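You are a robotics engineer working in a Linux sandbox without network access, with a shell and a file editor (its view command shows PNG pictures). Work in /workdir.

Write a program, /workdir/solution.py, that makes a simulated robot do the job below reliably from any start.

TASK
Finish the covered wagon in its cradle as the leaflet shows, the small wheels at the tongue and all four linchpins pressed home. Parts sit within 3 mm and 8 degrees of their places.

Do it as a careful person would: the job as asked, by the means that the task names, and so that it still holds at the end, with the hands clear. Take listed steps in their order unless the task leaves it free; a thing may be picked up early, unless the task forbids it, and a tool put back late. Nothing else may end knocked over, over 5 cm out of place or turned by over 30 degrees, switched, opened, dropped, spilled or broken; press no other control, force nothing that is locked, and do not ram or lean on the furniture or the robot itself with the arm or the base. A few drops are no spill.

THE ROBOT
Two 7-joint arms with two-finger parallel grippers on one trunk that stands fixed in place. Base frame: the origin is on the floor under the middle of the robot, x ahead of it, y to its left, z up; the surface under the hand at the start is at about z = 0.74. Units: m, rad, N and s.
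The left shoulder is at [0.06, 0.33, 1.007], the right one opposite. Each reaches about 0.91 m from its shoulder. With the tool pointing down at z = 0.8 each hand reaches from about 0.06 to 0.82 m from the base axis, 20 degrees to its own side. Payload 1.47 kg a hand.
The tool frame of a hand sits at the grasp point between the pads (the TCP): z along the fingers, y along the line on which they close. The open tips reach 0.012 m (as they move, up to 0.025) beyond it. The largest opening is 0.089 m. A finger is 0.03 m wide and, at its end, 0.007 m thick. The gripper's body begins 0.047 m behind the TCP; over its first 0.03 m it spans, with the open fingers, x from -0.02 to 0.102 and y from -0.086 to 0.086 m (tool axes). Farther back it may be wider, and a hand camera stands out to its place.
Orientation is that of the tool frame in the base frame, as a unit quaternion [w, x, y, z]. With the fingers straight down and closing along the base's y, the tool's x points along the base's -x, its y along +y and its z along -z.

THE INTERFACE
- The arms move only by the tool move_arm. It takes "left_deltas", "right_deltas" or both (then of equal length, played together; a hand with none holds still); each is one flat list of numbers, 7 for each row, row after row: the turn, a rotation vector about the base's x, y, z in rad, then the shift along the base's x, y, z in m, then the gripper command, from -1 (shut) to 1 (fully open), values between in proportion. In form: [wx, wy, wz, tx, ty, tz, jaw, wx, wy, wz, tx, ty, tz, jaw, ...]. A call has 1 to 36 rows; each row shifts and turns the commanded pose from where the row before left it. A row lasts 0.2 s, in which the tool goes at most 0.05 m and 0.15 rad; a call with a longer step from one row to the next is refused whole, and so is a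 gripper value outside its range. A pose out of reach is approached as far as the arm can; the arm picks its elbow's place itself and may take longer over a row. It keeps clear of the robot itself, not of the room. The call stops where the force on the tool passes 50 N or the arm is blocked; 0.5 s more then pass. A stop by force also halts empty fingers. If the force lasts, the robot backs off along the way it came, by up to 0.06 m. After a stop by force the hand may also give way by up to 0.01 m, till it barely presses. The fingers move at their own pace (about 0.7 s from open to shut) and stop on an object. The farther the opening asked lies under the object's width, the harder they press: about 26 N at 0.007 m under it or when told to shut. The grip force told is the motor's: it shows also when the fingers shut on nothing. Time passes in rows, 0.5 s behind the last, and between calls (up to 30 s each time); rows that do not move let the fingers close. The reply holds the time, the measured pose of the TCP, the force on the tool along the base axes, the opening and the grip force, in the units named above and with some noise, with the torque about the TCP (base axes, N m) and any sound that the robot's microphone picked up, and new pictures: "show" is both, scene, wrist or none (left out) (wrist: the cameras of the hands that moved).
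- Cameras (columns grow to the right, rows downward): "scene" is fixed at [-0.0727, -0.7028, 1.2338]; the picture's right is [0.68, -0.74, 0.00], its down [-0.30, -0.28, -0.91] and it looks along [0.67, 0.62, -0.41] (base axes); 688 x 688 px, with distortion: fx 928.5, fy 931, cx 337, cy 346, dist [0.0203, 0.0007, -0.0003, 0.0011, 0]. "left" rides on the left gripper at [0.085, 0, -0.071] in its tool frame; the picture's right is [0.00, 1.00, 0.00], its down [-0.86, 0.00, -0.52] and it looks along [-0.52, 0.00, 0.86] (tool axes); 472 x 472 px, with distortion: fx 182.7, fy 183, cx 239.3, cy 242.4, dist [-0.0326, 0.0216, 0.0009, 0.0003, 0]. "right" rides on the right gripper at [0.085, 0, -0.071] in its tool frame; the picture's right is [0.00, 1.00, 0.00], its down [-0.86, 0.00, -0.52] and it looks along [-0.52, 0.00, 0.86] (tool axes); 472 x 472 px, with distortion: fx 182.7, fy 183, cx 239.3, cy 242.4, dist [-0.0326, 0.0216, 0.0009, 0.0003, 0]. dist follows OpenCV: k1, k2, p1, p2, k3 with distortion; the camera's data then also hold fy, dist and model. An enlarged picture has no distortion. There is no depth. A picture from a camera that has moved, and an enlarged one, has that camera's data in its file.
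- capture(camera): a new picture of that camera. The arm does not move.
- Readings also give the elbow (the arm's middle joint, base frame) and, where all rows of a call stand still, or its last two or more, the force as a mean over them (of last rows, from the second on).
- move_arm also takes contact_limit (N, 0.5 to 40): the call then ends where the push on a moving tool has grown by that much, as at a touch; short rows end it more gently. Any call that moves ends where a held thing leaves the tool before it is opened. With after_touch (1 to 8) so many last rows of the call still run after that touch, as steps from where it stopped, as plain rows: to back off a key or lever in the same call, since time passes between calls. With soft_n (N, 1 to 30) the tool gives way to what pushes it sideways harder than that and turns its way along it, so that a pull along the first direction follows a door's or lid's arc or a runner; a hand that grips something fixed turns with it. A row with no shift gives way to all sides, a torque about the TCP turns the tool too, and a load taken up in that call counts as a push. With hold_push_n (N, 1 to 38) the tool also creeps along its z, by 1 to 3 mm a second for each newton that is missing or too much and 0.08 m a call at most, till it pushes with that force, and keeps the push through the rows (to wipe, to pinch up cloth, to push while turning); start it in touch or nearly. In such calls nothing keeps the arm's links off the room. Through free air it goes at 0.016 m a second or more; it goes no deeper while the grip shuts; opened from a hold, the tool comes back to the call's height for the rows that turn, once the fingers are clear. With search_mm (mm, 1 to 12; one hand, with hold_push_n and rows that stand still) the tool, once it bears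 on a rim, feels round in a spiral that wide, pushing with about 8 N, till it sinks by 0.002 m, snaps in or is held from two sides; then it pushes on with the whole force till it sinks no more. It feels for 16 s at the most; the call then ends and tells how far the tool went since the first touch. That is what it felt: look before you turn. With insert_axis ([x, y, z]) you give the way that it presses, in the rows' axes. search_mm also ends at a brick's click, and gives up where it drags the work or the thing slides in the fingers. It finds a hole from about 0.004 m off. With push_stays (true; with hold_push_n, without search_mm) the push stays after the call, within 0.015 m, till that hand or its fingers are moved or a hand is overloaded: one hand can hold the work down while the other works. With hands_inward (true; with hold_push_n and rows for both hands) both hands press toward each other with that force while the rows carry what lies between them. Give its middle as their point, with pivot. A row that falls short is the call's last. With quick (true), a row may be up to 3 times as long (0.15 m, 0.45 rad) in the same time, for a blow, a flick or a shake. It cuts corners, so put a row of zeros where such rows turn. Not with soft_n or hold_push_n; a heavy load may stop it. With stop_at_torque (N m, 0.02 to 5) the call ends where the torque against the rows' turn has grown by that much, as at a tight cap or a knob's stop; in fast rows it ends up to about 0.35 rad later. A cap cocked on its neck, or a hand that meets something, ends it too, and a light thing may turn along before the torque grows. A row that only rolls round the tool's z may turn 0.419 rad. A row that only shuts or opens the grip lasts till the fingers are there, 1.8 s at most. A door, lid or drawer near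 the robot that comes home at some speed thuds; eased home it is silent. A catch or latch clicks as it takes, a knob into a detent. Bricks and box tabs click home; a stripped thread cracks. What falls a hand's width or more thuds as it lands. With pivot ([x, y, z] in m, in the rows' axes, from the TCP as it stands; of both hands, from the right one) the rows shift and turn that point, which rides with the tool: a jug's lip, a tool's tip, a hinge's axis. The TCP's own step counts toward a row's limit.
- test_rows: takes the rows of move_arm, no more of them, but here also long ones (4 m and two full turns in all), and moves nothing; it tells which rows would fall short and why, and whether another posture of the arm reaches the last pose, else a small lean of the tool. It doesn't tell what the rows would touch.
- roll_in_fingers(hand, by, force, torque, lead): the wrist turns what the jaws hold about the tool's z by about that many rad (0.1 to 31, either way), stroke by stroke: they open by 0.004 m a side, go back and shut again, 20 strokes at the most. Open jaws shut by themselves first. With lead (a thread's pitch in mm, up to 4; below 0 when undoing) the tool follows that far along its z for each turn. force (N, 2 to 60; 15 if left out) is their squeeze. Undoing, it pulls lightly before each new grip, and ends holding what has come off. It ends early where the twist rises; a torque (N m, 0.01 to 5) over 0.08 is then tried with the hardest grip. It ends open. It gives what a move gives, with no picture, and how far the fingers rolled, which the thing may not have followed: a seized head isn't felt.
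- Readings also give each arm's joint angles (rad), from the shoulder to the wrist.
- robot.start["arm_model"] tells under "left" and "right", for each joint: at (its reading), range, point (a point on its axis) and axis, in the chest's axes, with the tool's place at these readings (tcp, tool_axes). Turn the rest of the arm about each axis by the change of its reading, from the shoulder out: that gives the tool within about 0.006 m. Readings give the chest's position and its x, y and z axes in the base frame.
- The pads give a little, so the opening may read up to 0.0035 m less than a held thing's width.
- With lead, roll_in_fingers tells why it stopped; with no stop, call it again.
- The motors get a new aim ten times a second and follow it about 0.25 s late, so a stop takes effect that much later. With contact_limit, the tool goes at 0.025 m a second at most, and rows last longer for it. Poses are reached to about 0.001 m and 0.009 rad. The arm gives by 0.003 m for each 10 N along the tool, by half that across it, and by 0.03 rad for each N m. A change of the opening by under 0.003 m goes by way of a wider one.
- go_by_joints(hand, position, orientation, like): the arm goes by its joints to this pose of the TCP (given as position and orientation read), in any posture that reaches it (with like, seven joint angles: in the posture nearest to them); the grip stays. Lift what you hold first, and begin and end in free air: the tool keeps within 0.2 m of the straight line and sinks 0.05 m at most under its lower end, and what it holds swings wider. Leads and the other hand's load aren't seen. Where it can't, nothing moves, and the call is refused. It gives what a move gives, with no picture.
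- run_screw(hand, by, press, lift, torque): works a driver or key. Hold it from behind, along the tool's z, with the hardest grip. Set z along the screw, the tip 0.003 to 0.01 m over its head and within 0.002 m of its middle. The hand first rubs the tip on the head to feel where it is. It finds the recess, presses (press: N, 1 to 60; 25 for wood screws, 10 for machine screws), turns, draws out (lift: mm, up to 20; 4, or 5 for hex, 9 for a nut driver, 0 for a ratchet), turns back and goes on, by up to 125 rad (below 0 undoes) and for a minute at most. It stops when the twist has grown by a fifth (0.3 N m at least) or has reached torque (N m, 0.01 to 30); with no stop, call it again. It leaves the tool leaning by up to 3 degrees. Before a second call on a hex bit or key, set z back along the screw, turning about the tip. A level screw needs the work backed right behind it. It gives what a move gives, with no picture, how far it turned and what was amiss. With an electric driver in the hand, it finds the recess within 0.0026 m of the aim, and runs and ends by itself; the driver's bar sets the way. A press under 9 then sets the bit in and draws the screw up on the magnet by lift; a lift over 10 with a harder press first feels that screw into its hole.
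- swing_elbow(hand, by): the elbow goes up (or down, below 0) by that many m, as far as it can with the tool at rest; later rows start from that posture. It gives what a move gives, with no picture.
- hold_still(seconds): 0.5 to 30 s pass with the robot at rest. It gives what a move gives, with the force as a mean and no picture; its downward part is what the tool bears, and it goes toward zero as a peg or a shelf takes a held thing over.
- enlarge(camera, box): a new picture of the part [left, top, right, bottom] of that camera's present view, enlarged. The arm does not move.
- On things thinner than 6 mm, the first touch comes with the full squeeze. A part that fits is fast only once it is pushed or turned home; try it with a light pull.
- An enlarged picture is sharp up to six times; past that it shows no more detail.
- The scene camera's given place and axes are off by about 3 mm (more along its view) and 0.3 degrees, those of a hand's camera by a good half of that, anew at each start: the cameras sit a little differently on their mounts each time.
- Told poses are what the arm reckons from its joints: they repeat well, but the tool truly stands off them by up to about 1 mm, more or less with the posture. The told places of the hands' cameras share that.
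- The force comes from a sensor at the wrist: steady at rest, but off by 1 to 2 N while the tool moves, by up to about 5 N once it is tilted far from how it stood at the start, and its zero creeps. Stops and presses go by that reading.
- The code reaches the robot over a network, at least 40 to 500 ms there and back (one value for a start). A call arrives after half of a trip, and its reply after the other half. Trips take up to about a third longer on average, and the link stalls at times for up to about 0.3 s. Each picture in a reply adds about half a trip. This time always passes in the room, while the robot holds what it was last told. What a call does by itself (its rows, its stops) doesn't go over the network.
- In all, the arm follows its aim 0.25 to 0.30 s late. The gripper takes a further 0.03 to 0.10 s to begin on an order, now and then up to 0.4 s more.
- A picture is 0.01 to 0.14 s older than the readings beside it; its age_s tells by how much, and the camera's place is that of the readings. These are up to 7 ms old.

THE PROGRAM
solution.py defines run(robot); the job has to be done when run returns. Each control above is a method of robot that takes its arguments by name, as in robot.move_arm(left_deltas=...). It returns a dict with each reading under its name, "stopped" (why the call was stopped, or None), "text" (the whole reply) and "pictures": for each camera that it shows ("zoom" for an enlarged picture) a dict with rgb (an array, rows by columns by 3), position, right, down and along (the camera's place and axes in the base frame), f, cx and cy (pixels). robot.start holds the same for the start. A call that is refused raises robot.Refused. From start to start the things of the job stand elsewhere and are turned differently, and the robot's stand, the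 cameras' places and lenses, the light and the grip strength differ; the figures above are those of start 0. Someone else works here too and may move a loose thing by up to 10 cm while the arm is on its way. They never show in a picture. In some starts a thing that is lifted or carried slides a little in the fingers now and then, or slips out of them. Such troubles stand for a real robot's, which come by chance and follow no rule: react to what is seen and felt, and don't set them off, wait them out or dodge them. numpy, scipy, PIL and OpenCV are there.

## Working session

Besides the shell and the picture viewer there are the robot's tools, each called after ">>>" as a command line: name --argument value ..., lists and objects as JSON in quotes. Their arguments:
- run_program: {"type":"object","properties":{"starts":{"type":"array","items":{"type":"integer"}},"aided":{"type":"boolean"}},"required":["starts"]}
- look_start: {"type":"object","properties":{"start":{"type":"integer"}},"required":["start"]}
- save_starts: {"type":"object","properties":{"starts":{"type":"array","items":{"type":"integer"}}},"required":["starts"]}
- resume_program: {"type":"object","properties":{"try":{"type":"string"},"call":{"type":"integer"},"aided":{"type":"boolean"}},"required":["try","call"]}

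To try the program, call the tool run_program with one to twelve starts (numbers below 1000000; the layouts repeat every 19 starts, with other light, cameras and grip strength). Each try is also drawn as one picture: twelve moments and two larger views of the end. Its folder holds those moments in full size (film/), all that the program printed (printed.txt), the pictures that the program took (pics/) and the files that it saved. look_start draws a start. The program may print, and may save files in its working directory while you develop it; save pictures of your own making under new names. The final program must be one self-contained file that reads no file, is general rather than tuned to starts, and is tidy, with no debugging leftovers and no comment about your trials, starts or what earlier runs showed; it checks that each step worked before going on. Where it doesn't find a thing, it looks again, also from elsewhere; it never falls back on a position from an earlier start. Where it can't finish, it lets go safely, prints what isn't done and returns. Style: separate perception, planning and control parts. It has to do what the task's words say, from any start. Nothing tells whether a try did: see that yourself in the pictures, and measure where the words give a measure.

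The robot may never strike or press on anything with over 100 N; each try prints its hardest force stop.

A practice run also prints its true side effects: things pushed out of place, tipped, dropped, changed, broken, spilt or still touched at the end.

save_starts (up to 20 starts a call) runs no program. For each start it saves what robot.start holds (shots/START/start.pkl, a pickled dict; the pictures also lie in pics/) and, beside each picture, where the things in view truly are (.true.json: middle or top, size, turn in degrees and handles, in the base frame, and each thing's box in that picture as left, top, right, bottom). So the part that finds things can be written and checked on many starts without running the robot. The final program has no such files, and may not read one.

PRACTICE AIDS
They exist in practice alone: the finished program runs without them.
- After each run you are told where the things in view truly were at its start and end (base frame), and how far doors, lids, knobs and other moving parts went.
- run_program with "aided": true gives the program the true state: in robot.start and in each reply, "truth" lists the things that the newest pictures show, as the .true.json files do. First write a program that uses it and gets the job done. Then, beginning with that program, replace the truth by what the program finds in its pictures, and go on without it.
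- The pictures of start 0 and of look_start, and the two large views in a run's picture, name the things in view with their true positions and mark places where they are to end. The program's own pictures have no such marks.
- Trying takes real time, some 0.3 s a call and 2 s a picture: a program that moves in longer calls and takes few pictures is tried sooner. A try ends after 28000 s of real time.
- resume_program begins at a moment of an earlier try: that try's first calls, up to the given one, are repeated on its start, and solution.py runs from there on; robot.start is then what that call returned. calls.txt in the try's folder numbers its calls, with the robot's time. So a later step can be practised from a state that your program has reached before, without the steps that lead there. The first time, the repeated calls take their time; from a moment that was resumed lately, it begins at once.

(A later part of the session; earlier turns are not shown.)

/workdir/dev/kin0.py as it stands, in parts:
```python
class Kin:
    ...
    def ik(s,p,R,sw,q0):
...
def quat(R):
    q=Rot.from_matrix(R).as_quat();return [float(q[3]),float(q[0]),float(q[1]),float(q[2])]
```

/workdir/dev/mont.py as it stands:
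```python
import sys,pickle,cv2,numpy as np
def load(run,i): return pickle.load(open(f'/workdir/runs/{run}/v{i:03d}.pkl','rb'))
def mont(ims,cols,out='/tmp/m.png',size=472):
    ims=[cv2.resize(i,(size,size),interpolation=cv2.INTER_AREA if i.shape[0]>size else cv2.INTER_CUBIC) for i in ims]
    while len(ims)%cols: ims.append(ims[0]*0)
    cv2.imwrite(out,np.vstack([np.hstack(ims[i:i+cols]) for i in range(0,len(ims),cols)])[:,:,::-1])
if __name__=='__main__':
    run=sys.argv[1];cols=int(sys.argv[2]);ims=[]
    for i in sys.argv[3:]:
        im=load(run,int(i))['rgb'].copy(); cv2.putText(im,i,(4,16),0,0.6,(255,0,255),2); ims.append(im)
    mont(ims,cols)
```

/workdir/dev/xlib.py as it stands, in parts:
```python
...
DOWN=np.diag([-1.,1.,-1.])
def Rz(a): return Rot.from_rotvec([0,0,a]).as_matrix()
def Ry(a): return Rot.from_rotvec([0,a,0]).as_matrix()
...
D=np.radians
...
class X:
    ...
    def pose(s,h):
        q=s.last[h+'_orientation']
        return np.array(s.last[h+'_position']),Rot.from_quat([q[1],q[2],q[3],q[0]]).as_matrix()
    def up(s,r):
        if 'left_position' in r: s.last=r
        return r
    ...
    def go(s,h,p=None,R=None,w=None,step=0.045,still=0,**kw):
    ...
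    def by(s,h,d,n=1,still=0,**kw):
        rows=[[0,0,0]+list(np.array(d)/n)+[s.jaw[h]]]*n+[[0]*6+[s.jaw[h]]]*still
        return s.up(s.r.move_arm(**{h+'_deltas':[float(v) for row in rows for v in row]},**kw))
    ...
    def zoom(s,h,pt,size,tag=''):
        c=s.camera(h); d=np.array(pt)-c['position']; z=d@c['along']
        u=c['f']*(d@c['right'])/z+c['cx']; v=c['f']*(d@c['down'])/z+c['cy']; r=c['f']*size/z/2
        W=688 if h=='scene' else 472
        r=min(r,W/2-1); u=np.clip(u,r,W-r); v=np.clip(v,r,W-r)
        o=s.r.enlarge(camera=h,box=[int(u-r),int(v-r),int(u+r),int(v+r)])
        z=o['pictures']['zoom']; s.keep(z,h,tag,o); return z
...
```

```bash
cd /workdir; cat $(ls -d runs/* | tail -1)/printed.txt | cut -c1-400
```

```text
start 0.0 [0.349  0.1771 1.1065] [ 0.96  -0.539 -0.337  2.105 -0.169  1.552 -2.47 ] sw 17 [0.0119, 0.4279, 1.284] 
want [-0.1335 -0.6344  0.158   2.2114  0.0934  1.5589 -2.1015] 2.1748243512198506e-06
joints 2.2 [0.3505 0.3003 1.1004] [-0.143 -0.632  0.162  2.208  0.099  1.56  -2.107] sw -10 [-0.069, 0.303, 1.2741] 
start 2.2 [ 0.4373 -0.1512  1.0363] [ 1.477 -0.358 -0.89   2.053 -0.284  1.328 -2.454] sw 20 [0.0942, -0.4048, 1.2931] 
want [ 0.3215 -0.2162  0.0006  2.1748  0.0002  1.183  -1.2488] 1.2490795739164934e-06
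joints 4.6 [ 0.4498 -0.2     0.9996] [ 0.316 -0.213  0.005  2.171  0.003  1.185 -1.25 ] sw -0 [0.05, -0.333, 1.3041] 
still5 6.5 [ 0.4498 -0.2     0.9999] [ 0.318 -0.213  0.003  2.171  0.003  1.185 -1.251] sw -0 [0.05, -0.333, 1.3041] 
still20 11.3 [ 0.4498 -0.2     0.9999] [ 0.318 -0.215  0.003  2.171  0.003  1.185 -1.251] sw -0 [0.05, -0.333, 1.3041] 
1mm 12.3 [ 0.4498 -0.1998  0.9988] [ 0.318 -0.213  0.003  2.175  0.003  1.183 -1.251] sw -0 [0.05, -0.333, 1.3041] 
10mm 13.4 [ 0.4501 -0.1998  0.9884] [ 0.318 -0.206  0.003  2.197  0.003  1.154 -1.251] sw -0 [0.0521, -0.332, 1.305] 
10mm slow 16.2 [ 0.4501 -0.1999  0.9785] [ 0.318 -0.197  0.003  2.218  0.003  1.124 -1.251] sw -0 [0.0541, -0.332, 1.305] 
50mm 17.5 [ 0.4501 -0.1997  0.9293] [ 0.316 -0.147  0.005  2.314  0.003  0.979 -1.253] sw -0 [0.0691, -0.3269, 1.305] 
50mm slow 20.3 [ 0.4497 -0.2     0.9788] [ 0.316 -0.201  0.005  2.22   0.003  1.124 -1.251] sw -0 [0.0531, -0.3322, 1.3051] 
50mm 21.6 [ 0.4504 -0.1999  0.929 ] [ 0.314 -0.145  0.007  2.313  0.003  0.977 -1.253] sw -0 [0.069, -0.327, 1.3051] 
50mm 22.8 [ 0.45   -0.1999  0.979 ] [ 0.314 -0.201  0.007  2.22   0.003  1.124 -1.251] sw -0 [0.053, -0.332, 1.3052] 
50mm 24.1 [ 0.4501 -0.1999  0.9284] [ 0.312 -0.145  0.009  2.314  0.003  0.977 -1.253] sw -0 [0.0689, -0.3269, 1.3051] 
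50mm 25.3 [ 0.4503 -0.2001  0.9798] [ 0.311 -0.202  0.009  2.218  0.003  1.124 -1.253] sw -0 [0.0531, -0.332, 1.3049] 
yaw-45 27.3 [ 0.4498 -0.1998  0.9998] [ 0.382 -0.215 -0.054  2.173 -0.012  1.185 -2.023] sw 1 [0.051, -0.3369, 1.3042] 
yaw0 29.4 [ 0.4495 -0.2002  0.9992] [ 0.454 -0.22  -0.122  2.178 -0.026  1.18  -2.798] sw 2 [0.0509, -0.3409, 1.3039] 
yaw-90 32.6 [ 0.4498 -0.2001  1.0006] [ 0.3   -0.22   0.021  2.176  0.003  1.18  -1.246] sw -0 [0.048, -0.3328, 1.304] 
yaw-135 34.7 [ 0.4496 -0.1996  1.0002] [ 0.227 -0.215  0.087  2.171  0.024  1.187 -0.485] sw -1 [0.048, -0.328, 1.3042] 
yaw-180 36.7 [ 0.4504 -0.2008  1.0001] [ 0.15  -0.22   0.157  2.175  0.033  1.182  0.29 ] sw -2 [0.0458, -0.3239, 1.3039] 
yaw-225 38.8 [ 0.4497 -0.2001  0.9999] [ 0.075 -0.223  0.225  2.175  0.058  1.183  1.058] sw -3 [0.0439, -0.319, 1.304] 
yaw-270 40.8 [ 0.4505 -0.1995  1.0002] [-0.005 -0.223  0.3    2.169  0.073  1.187  1.836] sw -5 [0.0441, -0.314, 1.3041] 
yaw-225 42.8 [ 0.4503 -0.2008  1.0002] [ 0.073 -0.22   0.227  2.171  0.052  1.187  1.052] sw -3 [0.0452, -0.319, 1.3038] 
yaw-135 46.1 [ 0.4503 -0.1991  1.0004] [ 0.223 -0.213  0.093  2.169  0.019  1.187 -0.48 ] sw -1 [0.048, -0.328, 1.304] 
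p 47.9 [ 0.4491 -0.4008  0.9994] [ 0.038 -0.272 -0.197  2.222 -0.058  1.189 -0.916] sw 4 [0.0308, -0.341, 1.3032] 
p 49.7 [ 0.6006 -0.3998  0.9993] [ 0.04   0.243 -0.192  1.649  0.045  1.258 -0.942] sw -3 [0.1809, -0.3351, 1.2791] 
p 51.9 [ 0.5999 -0.0996  1.0005] [ 0.387  0.393  0.023  1.429 -0.01   1.323 -0.37 ] sw 1 [0.2081, -0.2681, 1.2582] 
p 53.6 [ 0.4497 -0.0013  1.0007] [ 0.565  0.115  0.143  1.805 -0.021  1.223 -0.066] sw 1 [0.1281, -0.2781, 1.292] 
p 56.0 [ 0.3004 -0.0984  1.0009] [ 0.648 -0.489  0.099  2.402  0.051  1.229 -0.065] sw -4 [-0.0161, -0.381, 1.29] 
p 58.1 [ 0.2995 -0.3507  0.9998] [ 0.391 -0.916 -0.344  2.615 -0.271  1.421 -0.564] sw 28 [-0.12, -0.4241, 1.2249] 
swing-0.03 59.5 [ 0.2999 -0.3502  0.9998] [ 0.677 -1.018 -0.518  2.597 -0.436  1.504 -0.365] sw 45 [-0.0987, -0.4909, 1.2] 
swing0.03 60.8 [ 0.2998 -0.3501  0.9998] [ 0.393 -0.915 -0.34   2.615 -0.272  1.421 -0.56 ] sw 27 [-0.1201, -0.423, 1.225] 
swing0.05 62.1 [ 0.2997 -0.3501  0.9997] [ 0.284 -0.89  -0.265  2.62  -0.209  1.4   -0.632] sw 21 [-0.1243, -0.3982, 1.2309] 
want [-0.9242 -0.4638  0.8579  2.224   0.3642  1.2543 -1.8106] 3.8902939780705026e-07
joints 65.2 [ 0.4498 -0.3003  0.9998] [-0.852 -0.428  0.801  2.225  0.325  1.241 -1.778] sw -22 [0.03, -0.239, 1.2889] 
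50mm 66.5 [ 0.4494 -0.2994  0.9502] [-0.841 -0.377  0.846  2.335  0.316  1.084 -1.756] sw -19 [0.039, -0.2481, 1.2918] 
50mm 67.7 [ 0.4493 -0.3001  1.    ] [-0.846 -0.433  0.799  2.229  0.323  1.237 -1.775] sw -22 [0.0291, -0.2379, 1.2881] 
50mm 68.9 [ 0.4494 -0.2995  0.9503] [-0.838 -0.375  0.843  2.335  0.314  1.084 -1.754] sw -19 [0.0389, -0.2481, 1.292] 
50mm 70.3 [ 0.4491 -0.3005  1.0001] [-0.843 -0.431  0.794  2.231  0.319  1.239 -1.775] sw -22 [0.029, -0.2389, 1.2892] 
contact 72.0 [ 0.4497 -0.3005  0.9801] [-0.84  -0.41   0.812  2.272  0.318  1.178 -1.766] sw -21 [0.0332, -0.2419, 1.2899] 
soft 73.2 [ 0.4498 -0.3     1.0001] [-0.829 -0.422  0.787  2.229  0.311  1.236 -1.765] sw -21 [0.0289, -0.2409, 1.2892] 
{'stopped': None, 'text': 'right hand would fall short: row 1 (row 1: the arm is stretched; short by 0.212 m and 0.0 rad; no clear posture reaches the last pose from here)', 'right hand would fall short': 'row 1 (row 1: the arm is stretched; short by 0.212 m and 0.0 rad; no clear posture reaches the last pose from here)', 'pictures': {}}
```

```bash
cd /workdir/dev; cat >> kin0.py <<'E'
def joints(x,h,p,R,sw=0,j7=None):
    if not hasattr(x,'K'): x.K={k:Kin(x.r.start,k) for k in('left','right')}
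    K=x.K[h];p=np.array(p,float)
    az=np.arctan2(p[1]-K.pt[0][1],p[0]-K.pt[0][0])*-K.side
    best=None
    for s7 in(-2,0,2):
        q,e=K.ik(p,R,sw,[az,0.1,0,1.8,0,1.3,s7]);q[6]=(q[6]+np.pi)%(2*np.pi)-np.pi
        if best is None or e<best[1]:best=q,e
        if e<1e-4:break
    q,e=best
    if e>1e-3 or abs(q[6])>2.9: print('IK bad',q,e);return False
    try: r=x.up(x.r.go_by_joints(hand=h,position=list(map(float,p)),orientation=quat(R),like=list(map(float,q))))
    except x.r.Refused as e: print('REF',e);return False
    if r['stopped']:print('STOP',r['stopped'])
    return True
def view(x,h,pt,yaw,lean=0,dist=0.17,off=12):
    R=Rz(D(yaw))@Ry(D(-lean))@DOWN
    a=D(31-off); ray=R@np.array([-np.sin(a),0,np.cos(a)])
    p=np.array(pt)-ray*dist-R@[0.085,0,-0.071]
    x.go(h,x.pose(h)[0]*[1,1,0]+[0,0,0.99]) if x.pose(h)[0][2]<0.98 else 0
    if not joints(x,h,[p[0],p[1],max(p[2],0.98)],R): return False
    x.go(h,p,R); x.by(h,[0,0,0],2);return True
E
cat > e3.py <<'E'
def run(robot):
    x=X(robot)
    T=robot.start['truth']
    body=[t for t in T if t['name']=='wagon body'][0]['centre']
    joints(x,'left',[0.3,0.3,1.1],Rz(D(60))@DOWN,D(-15))
    def shots(name,h,i,views,size,dist=0.17):
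        t=[t for t in T if t['name']==name and (t['centre'][1]<body[1]+0.001)==(h=='right')][i]
        for yaw,lean in views:
            if view(x,h,t['centre'],yaw,lean,dist,0): x.zoom(h,t['centre'],size,name)
    hood=[t for t in T if t['name']=='wagon hood'][0];seat=[t for t in T if t['name']=='wagon seat'][0]
    if hood['tilt']==90:
        shots('wagon hood','right',0,[(hood['yaw']-360+a,l) for a,l in((90,30),(180,30),(270,30),(200,-20))],0.14,0.19)
    elif seat['tilt']>80:
        shots('wagon seat','left',0,[(a,25) for a in(0,90,170,240)],0.08)
    elif any(t['tilt']==180 for t in T):
        shots('water barrel','right',0,[(-90,-30),(-90,0),(-180,20)],0.05,0.15)
    else:
        shots('large wagon wheel','right',0,[(-270,30),(-180,-25),(-250,0)],0.08,0.18)
        shots('small wagon wheel','right',0,[(-270,30),(-180,-25),(-250,0)],0.08,0.18)
        shots('linchpin','right',1,[(-180,35),(-90,20)],0.05,0.15)
        shots('water barrel','right',0,[(0,35),(-90,0)],0.05,0.17)
        shots('wagon hood','right',0,[(5,30),(-85,30),(-175,-25)],0.13,0.2)
        b=np.array([0.55,-0.035,0.80])
        for yaw,lean in((-270,30),(-270,-15),(-180,-15),(-90,25),(-225,20)):
            if view(x,'right',b,yaw,lean,0.21,0):
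                x.zoom('right',b+[-0.05,0,0],0.14,'front');x.zoom('right',b+[0.05,0,0],0.14,'rear')
        joints(x,'right',[0.3,-0.3,1.1],Rz(D(-60))@DOWN)
        shots('wagon seat','left',0,[(42,30),(132,30),(222,30),(132,-25)],0.08)
        shots('linchpin','left',1,[(90,-25),(180,20)],0.05,0.15)
        joints(x,'left',[0.3,0.3,1.1],Rz(D(60))@DOWN,D(-15))
        for t in T:
            if t['name'] in('linchpin','water barrel','wagon seat') or 'wagon wheel' in t['name']: x.zoom('scene',t['centre'],0.1,t['name'])
E
cat xlib.py kin0.py e3.py > ../solution.py
```

```text
(no output)
```

>>> run_program --starts '[0,3,4,12]' --aided true

```text
start 0: the program ran to its end; ended at 176 s after 127 calls; force stops 0; side effects: none; picture: runs/005_start0/film.png
truly, at the start (base frame, m): small wagon wheel middle [0.51, 0.147, 0.772], turned 2.0 degrees; large wagon wheel middle [0.6, 0.148, 0.777], turned -180.0 degrees; water barrel middle [0.587, 0.063, 0.754], turned -171.0 degrees; wagon seat middle [0.391, 0.085, 0.758], turned 42.0 degrees; small wagon wheel middle [0.482, -0.21, 0.772], turned -2.0 degrees; large wagon wheel middle [0.572, -0.21, 0.777], turned -180.0 degrees; water barrel middle [0.427, -0.171, 0.754], turned 66.0 degrees; wagon hood middle [0.375, -0.275, 0.77], turned 95.0 degrees; linchpin middle [0.507, 0.186, 0.762], turned -128.0 degrees; linchpin middle [0.557, 0.275, 0.755], turned -12.0 degrees; linchpin middle [0.482, -0.289, 0.762], turned 135.0 degrees; linchpin middle [0.632, -0.363, 0.753], turned 52.0 degrees; wagon body middle [0.539, -0.035, 0.803], turned -90.0 degrees; wagon cradle middle [0.55, -0.035, 0.781], turned -90.0 degrees; hood and wheel board middle [0.53, -0.28, 0.753], turned -90.0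 degrees; seat and wheel board middle [0.557, 0.218, 0.753], turned -89.0 degrees
truly, at the end (base frame, m): small wagon wheel middle [0.51, 0.147, 0.772], turned 2.0 degrees; large wagon wheel middle [0.6, 0.148, 0.777], turned -180.0 degrees; water barrel middle [0.587, 0.063, 0.754], turned -171.0 degrees; wagon seat middle [0.391, 0.085, 0.758], turned 42.0 degrees; small wagon wheel middle [0.482, -0.21, 0.772], turned -2.0 degrees; large wagon wheel middle [0.572, -0.21, 0.777], turned -180.0 degrees; water barrel middle [0.427, -0.171, 0.754], turned 66.0 degrees; wagon hood middle [0.375, -0.275, 0.77], turned 95.0 degrees; linchpin middle [0.507, 0.186, 0.762], turned -128.0 degrees; linchpin middle [0.557, 0.275, 0.755], turned -12.0 degrees; linchpin middle [0.482, -0.289, 0.762], turned 135.0 degrees; linchpin middle [0.632, -0.363, 0.753], turned 52.0 degrees; hood and wheel board middle [0.53, -0.28, 0.753], turned -90.0 degrees; seat and wheel board middle [0.557, 0.218, 0.753], turned -89.0 degrees
pic 0 large wagon wheel 1049.1
pic 1 large wagon wheel 1048.0
pic 2 large wagon wheel 1048.0
pic 3 small wagon wheel 1060.6
pic 4 small wagon wheel 1048.0
pic 5 small wagon wheel 1048.0
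IK bad [-0.1489  1.0391 -0.3425  0.3591  0.3706  2.2477 -0.0795] 0.06616181463729826
pic 6 linchpin 1411.4
pic 7 water barrel 1594.1
pic 8 water barrel 1594.1
IK bad [ 0.262  -1.4163  0.0004  3.0598 -0.1041  0.9836 -2.9318] 3.7531772015819698e-06
pic 9 wagon hood 719.6
pic 10 wagon hood 719.6
pic 11 front 705.7
pic 12 rear 699.1
pic 13 front 700.1
pic 14 rear 699.1
pic 15 front 745.5
pic 16 rear 649.8
pic 17 front 694.6
pic 18 rear 695.0
pic 19 front 792.9
pic 20 rear 605.2
pic 21 wagon seat 998.6
pic 22 wagon seat 999.6
pic 23 wagon seat 998.6
pic 24 wagon seat 998.6
pic 25 linchpin 1411.4
pic 26 linchpin 1413.2
pic 27 small wagon wheel 7608.4
pic 28 large wagon wheel 7987.6
pic 29 water barrel 7630.6
pic 30 wagon seat 6821.8
pic 31 small wagon wheel 5917.0
pic 32 large wagon wheel 6332.1
pic 33 water barrel 5917.0
pic 34 linchpin 7805.1
pic 35 linchpin 8415.7
pic 36 linchpin 5624.6
pic 37 linchpin 6053.8

start 3: the program ran to its end; ended at 27 s after 20 calls; force stops 0; side effects: none; picture: runs/005_start3/film.png
truly, at the start (base frame, m): small wagon wheel middle [0.392, 0.143, 0.772], turned 1.0 degrees; large wagon wheel middle [0.482, 0.142, 0.777], turned 179.0 degrees; water barrel middle [0.267, 0.001, 0.754], turned -61.0 degrees; wagon seat middle [0.366, 0.073, 0.758], turned -114.0 degrees; small wagon wheel middle [0.397, -0.176, 0.772], turned -2.0 degrees; large wagon wheel middle [0.487, -0.176, 0.777], turned -180.0 degrees; water barrel middle [0.327, -0.223, 0.754], turned -8.0 degrees; wagon hood middle [0.288, -0.348, 0.767], turned 3.0 degrees; linchpin middle [0.379, 0.214, 0.762], turned 0.0 degrees; linchpin middle [0.51, 0.218, 0.762], turned -43.0 degrees; linchpin middle [0.395, -0.318, 0.762], turned -140.0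 degrees; linchpin middle [0.532, -0.251, 0.762], turned -47.0 degrees; seat and wheel board middle [0.441, 0.212, 0.753], turned -91.0 degrees; wagon body middle [0.439, -0.035, 0.803], turned -90.0 degrees; wagon cradle middle [0.45, -0.035, 0.781], turned -90.0 degrees; hood and wheel board middle [0.445, -0.246, 0.753], turned -90.0 degrees
truly, at the end (base frame, m): small wagon wheel middle [0.392, 0.143, 0.772], turned 1.0 degrees; large wagon wheel middle [0.482, 0.142, 0.777], turned 179.0 degrees; water barrel middle [0.267, 0.001, 0.754], turned -61.0 degrees; wagon seat middle [0.366, 0.073, 0.758], turned -114.0 degrees; small wagon wheel middle [0.397, -0.176, 0.772], turned -2.0 degrees; large wagon wheel middle [0.487, -0.176, 0.777], turned -180.0 degrees; water barrel middle [0.327, -0.223, 0.754], turned -8.0 degrees; wagon hood middle [0.288, -0.348, 0.767], turned 3.0 degrees; linchpin middle [0.379, 0.214, 0.762], turned 0.0 degrees; linchpin middle [0.51, 0.218, 0.762], turned -43.0 degrees; linchpin middle [0.395, -0.318, 0.762], turned -140.0 degrees; linchpin middle [0.532, -0.251, 0.762], turned -47.0 degrees; hood and wheel board middle [0.445, -0.246, 0.753], turned -90.0 degrees; wagon body middle [0.439, -0.035, 0.803], turned -90.0 degrees; wagon cradle middle [0.45, -0.035, 0.781], turned -90.0 degrees; seat and wheel board middle [0.441, 0.212, 0.753], turned -91.0 degrees
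pic 0 wagon hood 638.1
pic 1 wagon hood 633.5
pic 2 wagon hood 638.4
pic 3 wagon hood 668.3

start 4: the program ran to its end; ended at 25 s after 15 calls; force stops 0; side effects: none; picture: runs/005_start4/film.png
truly, at the start (base frame, m): small wagon wheel middle [0.387, 0.132, 0.772], turned 2.0 degrees; large wagon wheel middle [0.477, 0.132, 0.777], turned 180.0 degrees; water barrel middle [0.507, 0.064, 0.754], turned 87.0 degrees; wagon seat middle [0.3, 0.311, 0.753], turned 77.0 degrees; small wagon wheel middle [0.397, -0.181, 0.772], turned 4.0 degrees; large wagon wheel middle [0.487, -0.173, 0.777], turned -175.0 degrees; water barrel middle [0.431, -0.321, 0.763], turned 116.0 degrees; wagon hood middle [0.279, -0.392, 0.77], turned 117.0 degrees; linchpin middle [0.377, 0.192, 0.762], turned -111.0 degrees; linchpin middle [0.497, 0.171, 0.762], turned 178.0 degrees; linchpin middle [0.417, -0.269, 0.762], turned -104.0 degrees; linchpin middle [0.525, -0.322, 0.762], turned 145.0 degrees; wagon body middle [0.439, -0.035, 0.803], turned -90.0 degrees; wagon cradle middle [0.45, -0.035, 0.781], turned -90.0 degrees; seat and wheel board middle [0.435, 0.202, 0.753], turned -90.0 degrees; hood and wheel board middle [0.451, -0.246, 0.753], turned -85.0 degrees
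truly, at the end (base frame, m): small wagon wheel middle [0.387, 0.132, 0.772], turned 2.0 degrees; large wagon wheel middle [0.477, 0.132, 0.777], turned 180.0 degrees; water barrel middle [0.507, 0.064, 0.754], turned 87.0 degrees; wagon seat middle [0.3, 0.311, 0.753], turned 77.0 degrees; small wagon wheel middle [0.397, -0.181, 0.772], turned 4.0 degrees; large wagon wheel middle [0.487, -0.173, 0.777], turned -175.0 degrees; water barrel middle [0.431, -0.321, 0.763], turned 116.0 degrees; wagon hood middle [0.279, -0.392, 0.77], turned 117.0 degrees; linchpin middle [0.377, 0.192, 0.762], turned -111.0 degrees; linchpin middle [0.497, 0.171, 0.762], turned 178.0 degrees; linchpin middle [0.417, -0.269, 0.762], turned -104.0 degrees; linchpin middle [0.525, -0.322, 0.762], turned 145.0 degrees; seat and wheel board middle [0.435, 0.202, 0.753], turned -90.0 degrees; wagon body middle [0.439, -0.035, 0.803], turned -90.0 degrees; wagon cradle middle [0.45, -0.035, 0.781], turned -90.0 degrees; hood and wheel board middle [0.451, -0.246, 0.753], turned -85.0 degrees
IK bad [ 0.1675 -1.6048 -0.0001  3.0413 -0.074   1.275  -2.9679] 2.105623299053505e-07
pic 0 wagon seat 998.6
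pic 1 wagon seat 998.6
pic 2 wagon seat 999.6

start 12: the program ran to its end; ended at 20 s after 15 calls; force stops 0; side effects: none; picture: runs/005_start12/film.png
truly, at the start (base frame, m): small wagon wheel middle [0.532, 0.09, 0.772], turned 2.0 degrees; large wagon wheel middle [0.622, 0.09, 0.777], turned 180.0 degrees; water barrel middle [0.441, 0.222, 0.754], turned -9.0 degrees; wagon seat middle [0.721, 0.083, 0.758], turned -135.0 degrees; small wagon wheel middle [0.532, -0.26, 0.772], turned 2.0 degrees; large wagon wheel middle [0.622, -0.26, 0.777], turned 179.0 degrees; water barrel middle [0.436, -0.21, 0.754], turned 146.0 degrees; wagon hood middle [0.504, -0.469, 0.775], turned -14.0 degrees; linchpin middle [0.509, 0.194, 0.762], turned 124.0 degrees; linchpin middle [0.674, 0.21, 0.762], turned 82.0 degrees; linchpin middle [0.436, -0.287, 0.753], turned -155.0 degrees; linchpin middle [0.608, -0.318, 0.765], turned -90.0 degrees; wagon body middle [0.589, -0.085, 0.803], turned -90.0 degrees; seat and wheel board middle [0.58, 0.16, 0.753], turned -90.0 degrees; wagon cradle middle [0.6, -0.085, 0.781], turned -90.0 degrees
truly, at the end (base frame, m): small wagon wheel middle [0.532, 0.09, 0.772], turned 2.0 degrees; large wagon wheel middle [0.622, 0.09, 0.777], turned 180.0 degrees; water barrel middle [0.441, 0.222, 0.754], turned -9.0 degrees; wagon seat middle [0.721, 0.083, 0.758], turned -135.0 degrees; small wagon wheel middle [0.532, -0.26, 0.772], turned 2.0 degrees; large wagon wheel middle [0.622, -0.26, 0.777], turned 179.0 degrees; water barrel middle [0.495, -0.185, 0.754], turned 140.0 degrees; wagon hood middle [0.504, -0.469, 0.775], turned -14.0 degrees; linchpin middle [0.509, 0.194, 0.762],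 turned 124.0 degrees; linchpin middle [0.674, 0.21, 0.762], turned 82.0 degrees; linchpin middle [0.436, -0.287, 0.753], turned -155.0 degrees; linchpin middle [0.608, -0.318, 0.765], turned -90.0 degrees; hood and wheel board middle [0.58, -0.33, 0.753], turned -90.0 degrees; wagon body middle [0.589, -0.085, 0.803], turned -90.0 degrees; wagon cradle middle [0.6, -0.085, 0.781], turned -90.0 degrees; seat and wheel board middle [0.58, 0.16, 0.753], turned -90.0 degrees
pic 0 water barrel 1389.1
pic 1 water barrel 1411.4
pic 2 water barrel 1411.4
```

```bash
cd /workdir/dev; python3 -c "
from mont import *
def L(r,i):
    im=load(r,i)['rgb'].copy(); im=(255*(im/255.)**0.7).astype('u1'); cv2.putText(im,r[-2:]+':'+str(i),(4,16),0,0.6,(255,0,255),2);return im
a='005_start0'
mont([L(a,i) for i in (0,1,3,4,6,7,8,25,26)],3,'/tmp/m0.png')
mont([L(a,i) for i in (9,10,21,22,23,24)]+[L('005_start3',i) for i in range(4)]+[L('005_start4',i) for i in range(3)]+[L('005_start12',i) for i in range(3)],4,'/tmp/m1.png',380)
"
```

```text
(no output)
```

View /tmp/m0.png

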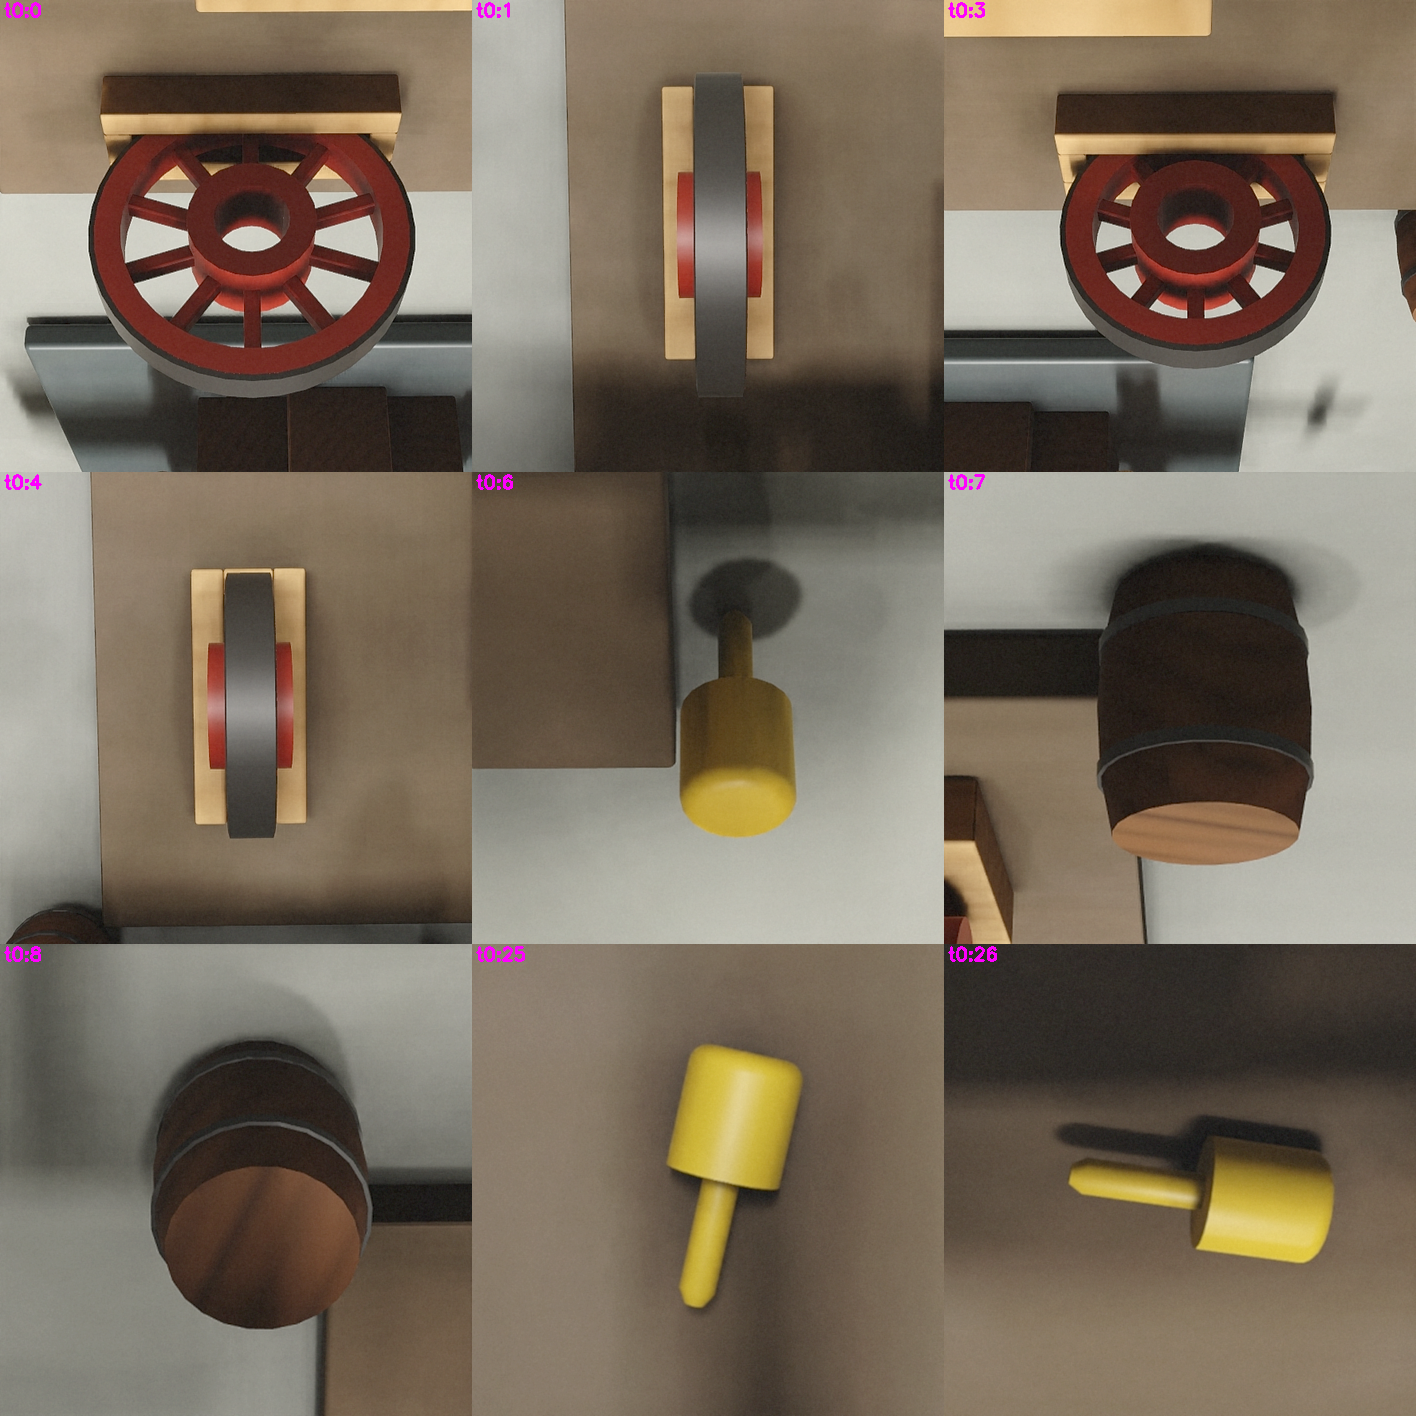

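View /tmp/m1.png

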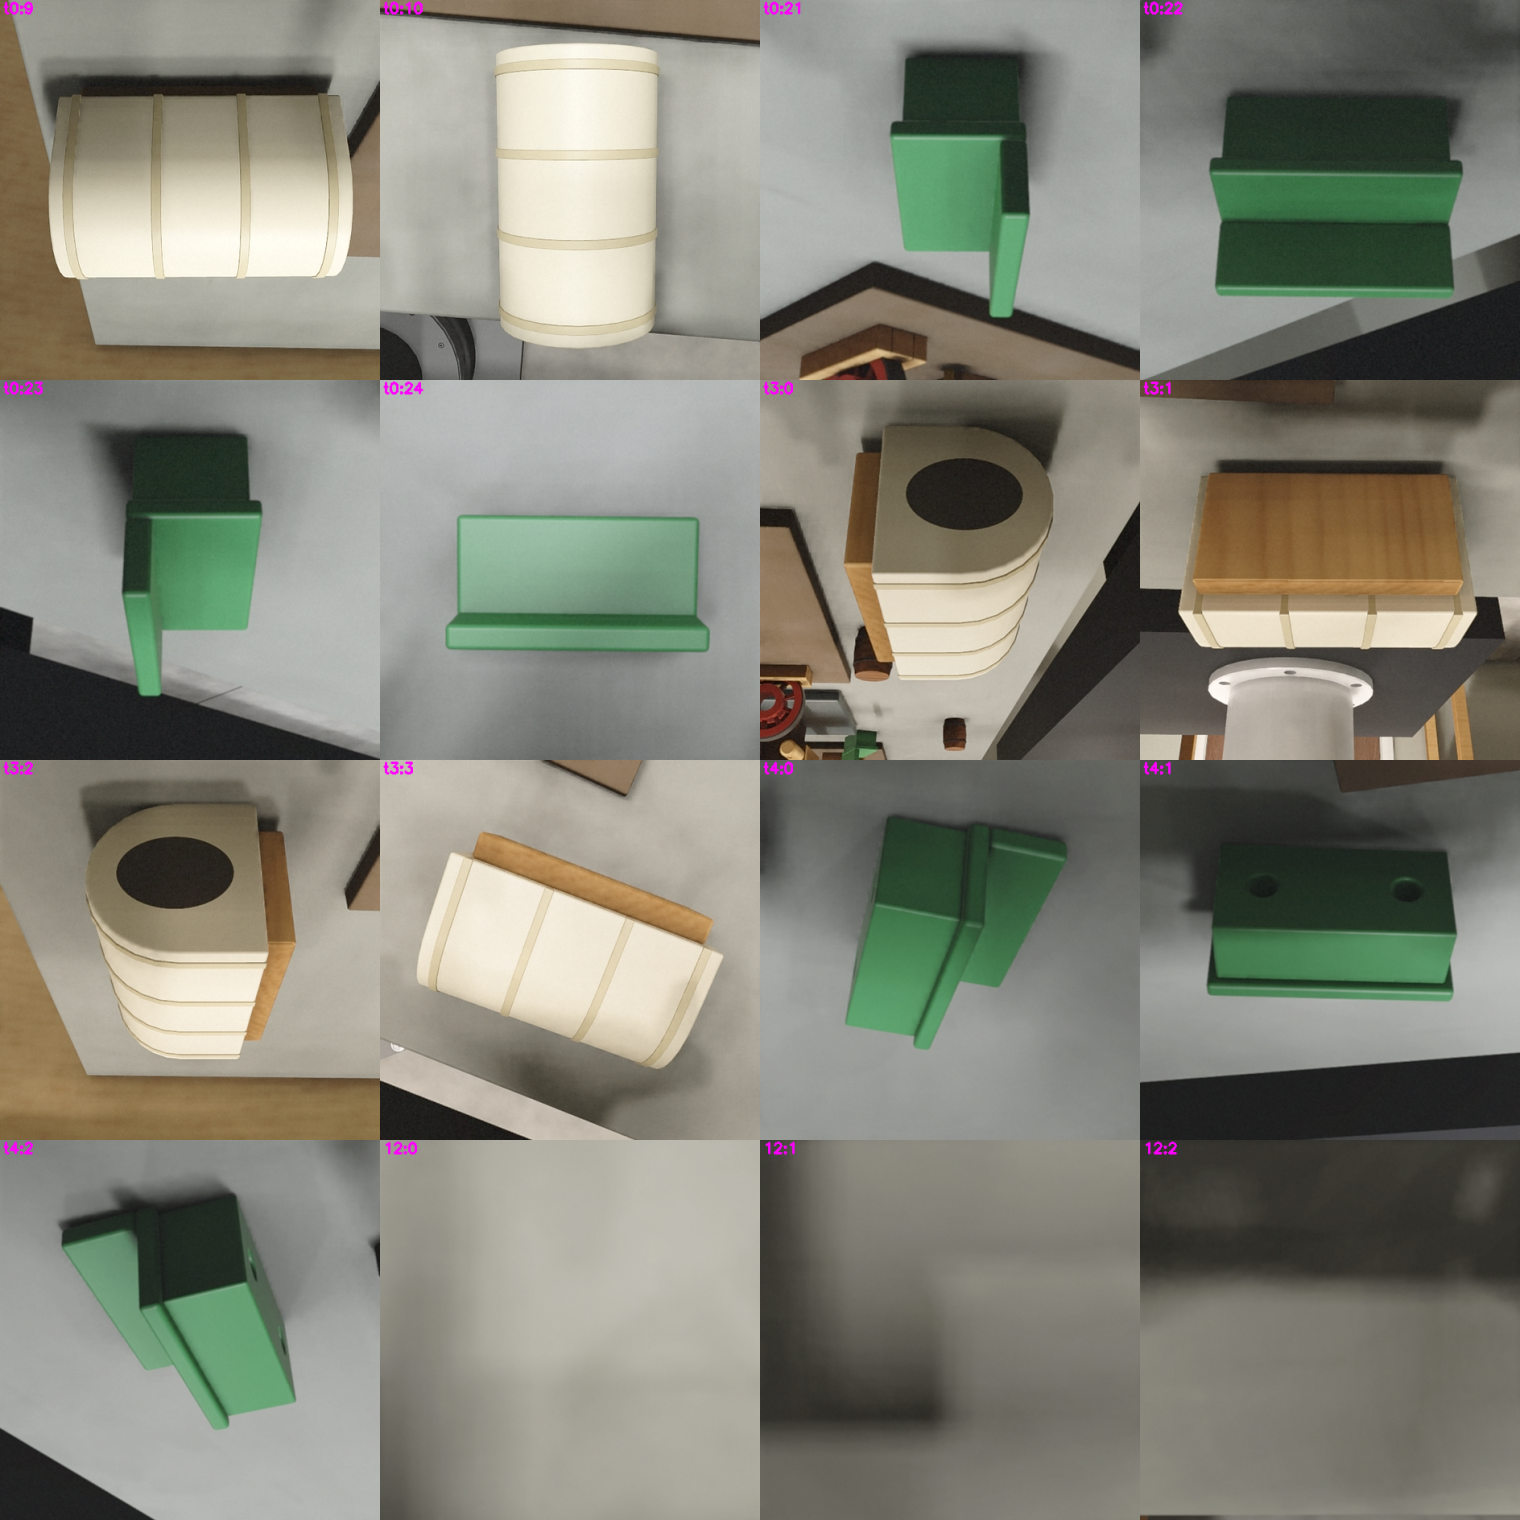

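```bash
cd /workdir/dev; cat > tri.py <<'E'
from mont import *
np.set_printoptions(precision=1,suppress=True)
def tri(run,obs,o=(0.55,-0.035,0.74)):
    A=np.zeros((3,3));b=np.zeros(3);L=[]
    for i,u,v in obs:
        c=load(run,i);d=c['along']+c['right']*(u-c['cx'])/c['f']+c['down']*(v-c['cy'])/c['f'];d/=np.linalg.norm(d)
        M=np.eye(3)-np.outer(d,d);A+=M;b+=M@c['position'];L.append((M,c['position']))
    p=np.linalg.solve(A,b);return (p-o)*1000,max(np.linalg.norm(M@(p-c)) for M,c in L)*1000
if __name__=='__main__':
  r='003_start0'
  for n,o in dict(deckF=[(2,215,124),(14,343,184)],deckF2=[(2,448,124),(14,366,333)],peg=[(2,271,200),(6,273,226),(14,286,262)],peg2=[(2,391,200),(6,396,225),(14,305,337)],
    box=[(2,213,303),(6,225,345),(14,189,297)],box2=[(2,454,303),(6,447,343),(14,237,427)],boxin=[(2,236,326),(6,249,357)],hole=[(2,129,294),(6,131,212),(14,176,90)],end=[(2,98,298),(14,165,48)],
    deckR=[(3,228,397),(15,103,261)],pegR=[(3,275,354),(15,178,299)],pegR2=[(3,389,354),(15,243,358)],boxR=[(3,211,247),(15,237,283)],holeR=[(3,117,185),(15,221,89)],endR=[(3,83,181),(15,201,44)],
    bolster=[(2,208,253),(14,232,186)],cheek=[(2,188,408),(14,96,288)],base=[(2,118,199),(6,91,12)],bar=[(2,238,27),(14,444,124)]).items(): print(n,*tri(r,o))
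E
python3 tri.py; python3 -c "
from mont import *
def L(r,i):
    im=load(r,i)['rgb'].copy(); im=(255*(im/255.)**0.6).astype('u1'); cv2.putText(im,str(i),(4,16),0,0.6,(255,0,255),2);return im
mont([L('005_start0',i) for i in (11,12,13,14,19,20)],3)"
```

```text
deckF [-78.9 -25.9  66. ] 0.6742113112612828
deckF2 [-79.3  27.5  64.9] 0.506378805149362
peg [-62.2 -13.2  73. ] 1.2253880049858699
peg2 [-62.4  14.4  73.2] 1.2512734987652026
box [-39.4 -25.4  88.1] 1.665734740555544
box2 [-39.1  27.5  87.4] 1.491676446645192
boxin [-34.  -20.1  88.5] 0.3567401708832846
hole [-49.1 -52.6  49.5] 1.2113377378409045
end [-49.6 -61.7  45.2] 0.9878815726003869
deckR [ 98.3 -24.9  64.2] 1.008322101010554
pegR [ 82.9 -12.1  71.7] 1.1303326618891518
pegR2 [82.8 15.8 71.8] 1.1279994645165008
boxR [ 52.1 -25.   86.1] 0.7460750914765184
holeR [ 45.6 -51.9  52.8] 0.7849224029601615
endR [ 45.4 -61.4  48.4] 0.9573222454990792
bolster [-55.8 -29.8  58.9] 0.46214543474047937
cheek [-19.9 -32.5  82.7] 1.7251529542976134
base [-81.8 -62.5   9.3] 0.24032150570435593
bar [-104.5  -21.3   49.8] 1.663184055053769
```

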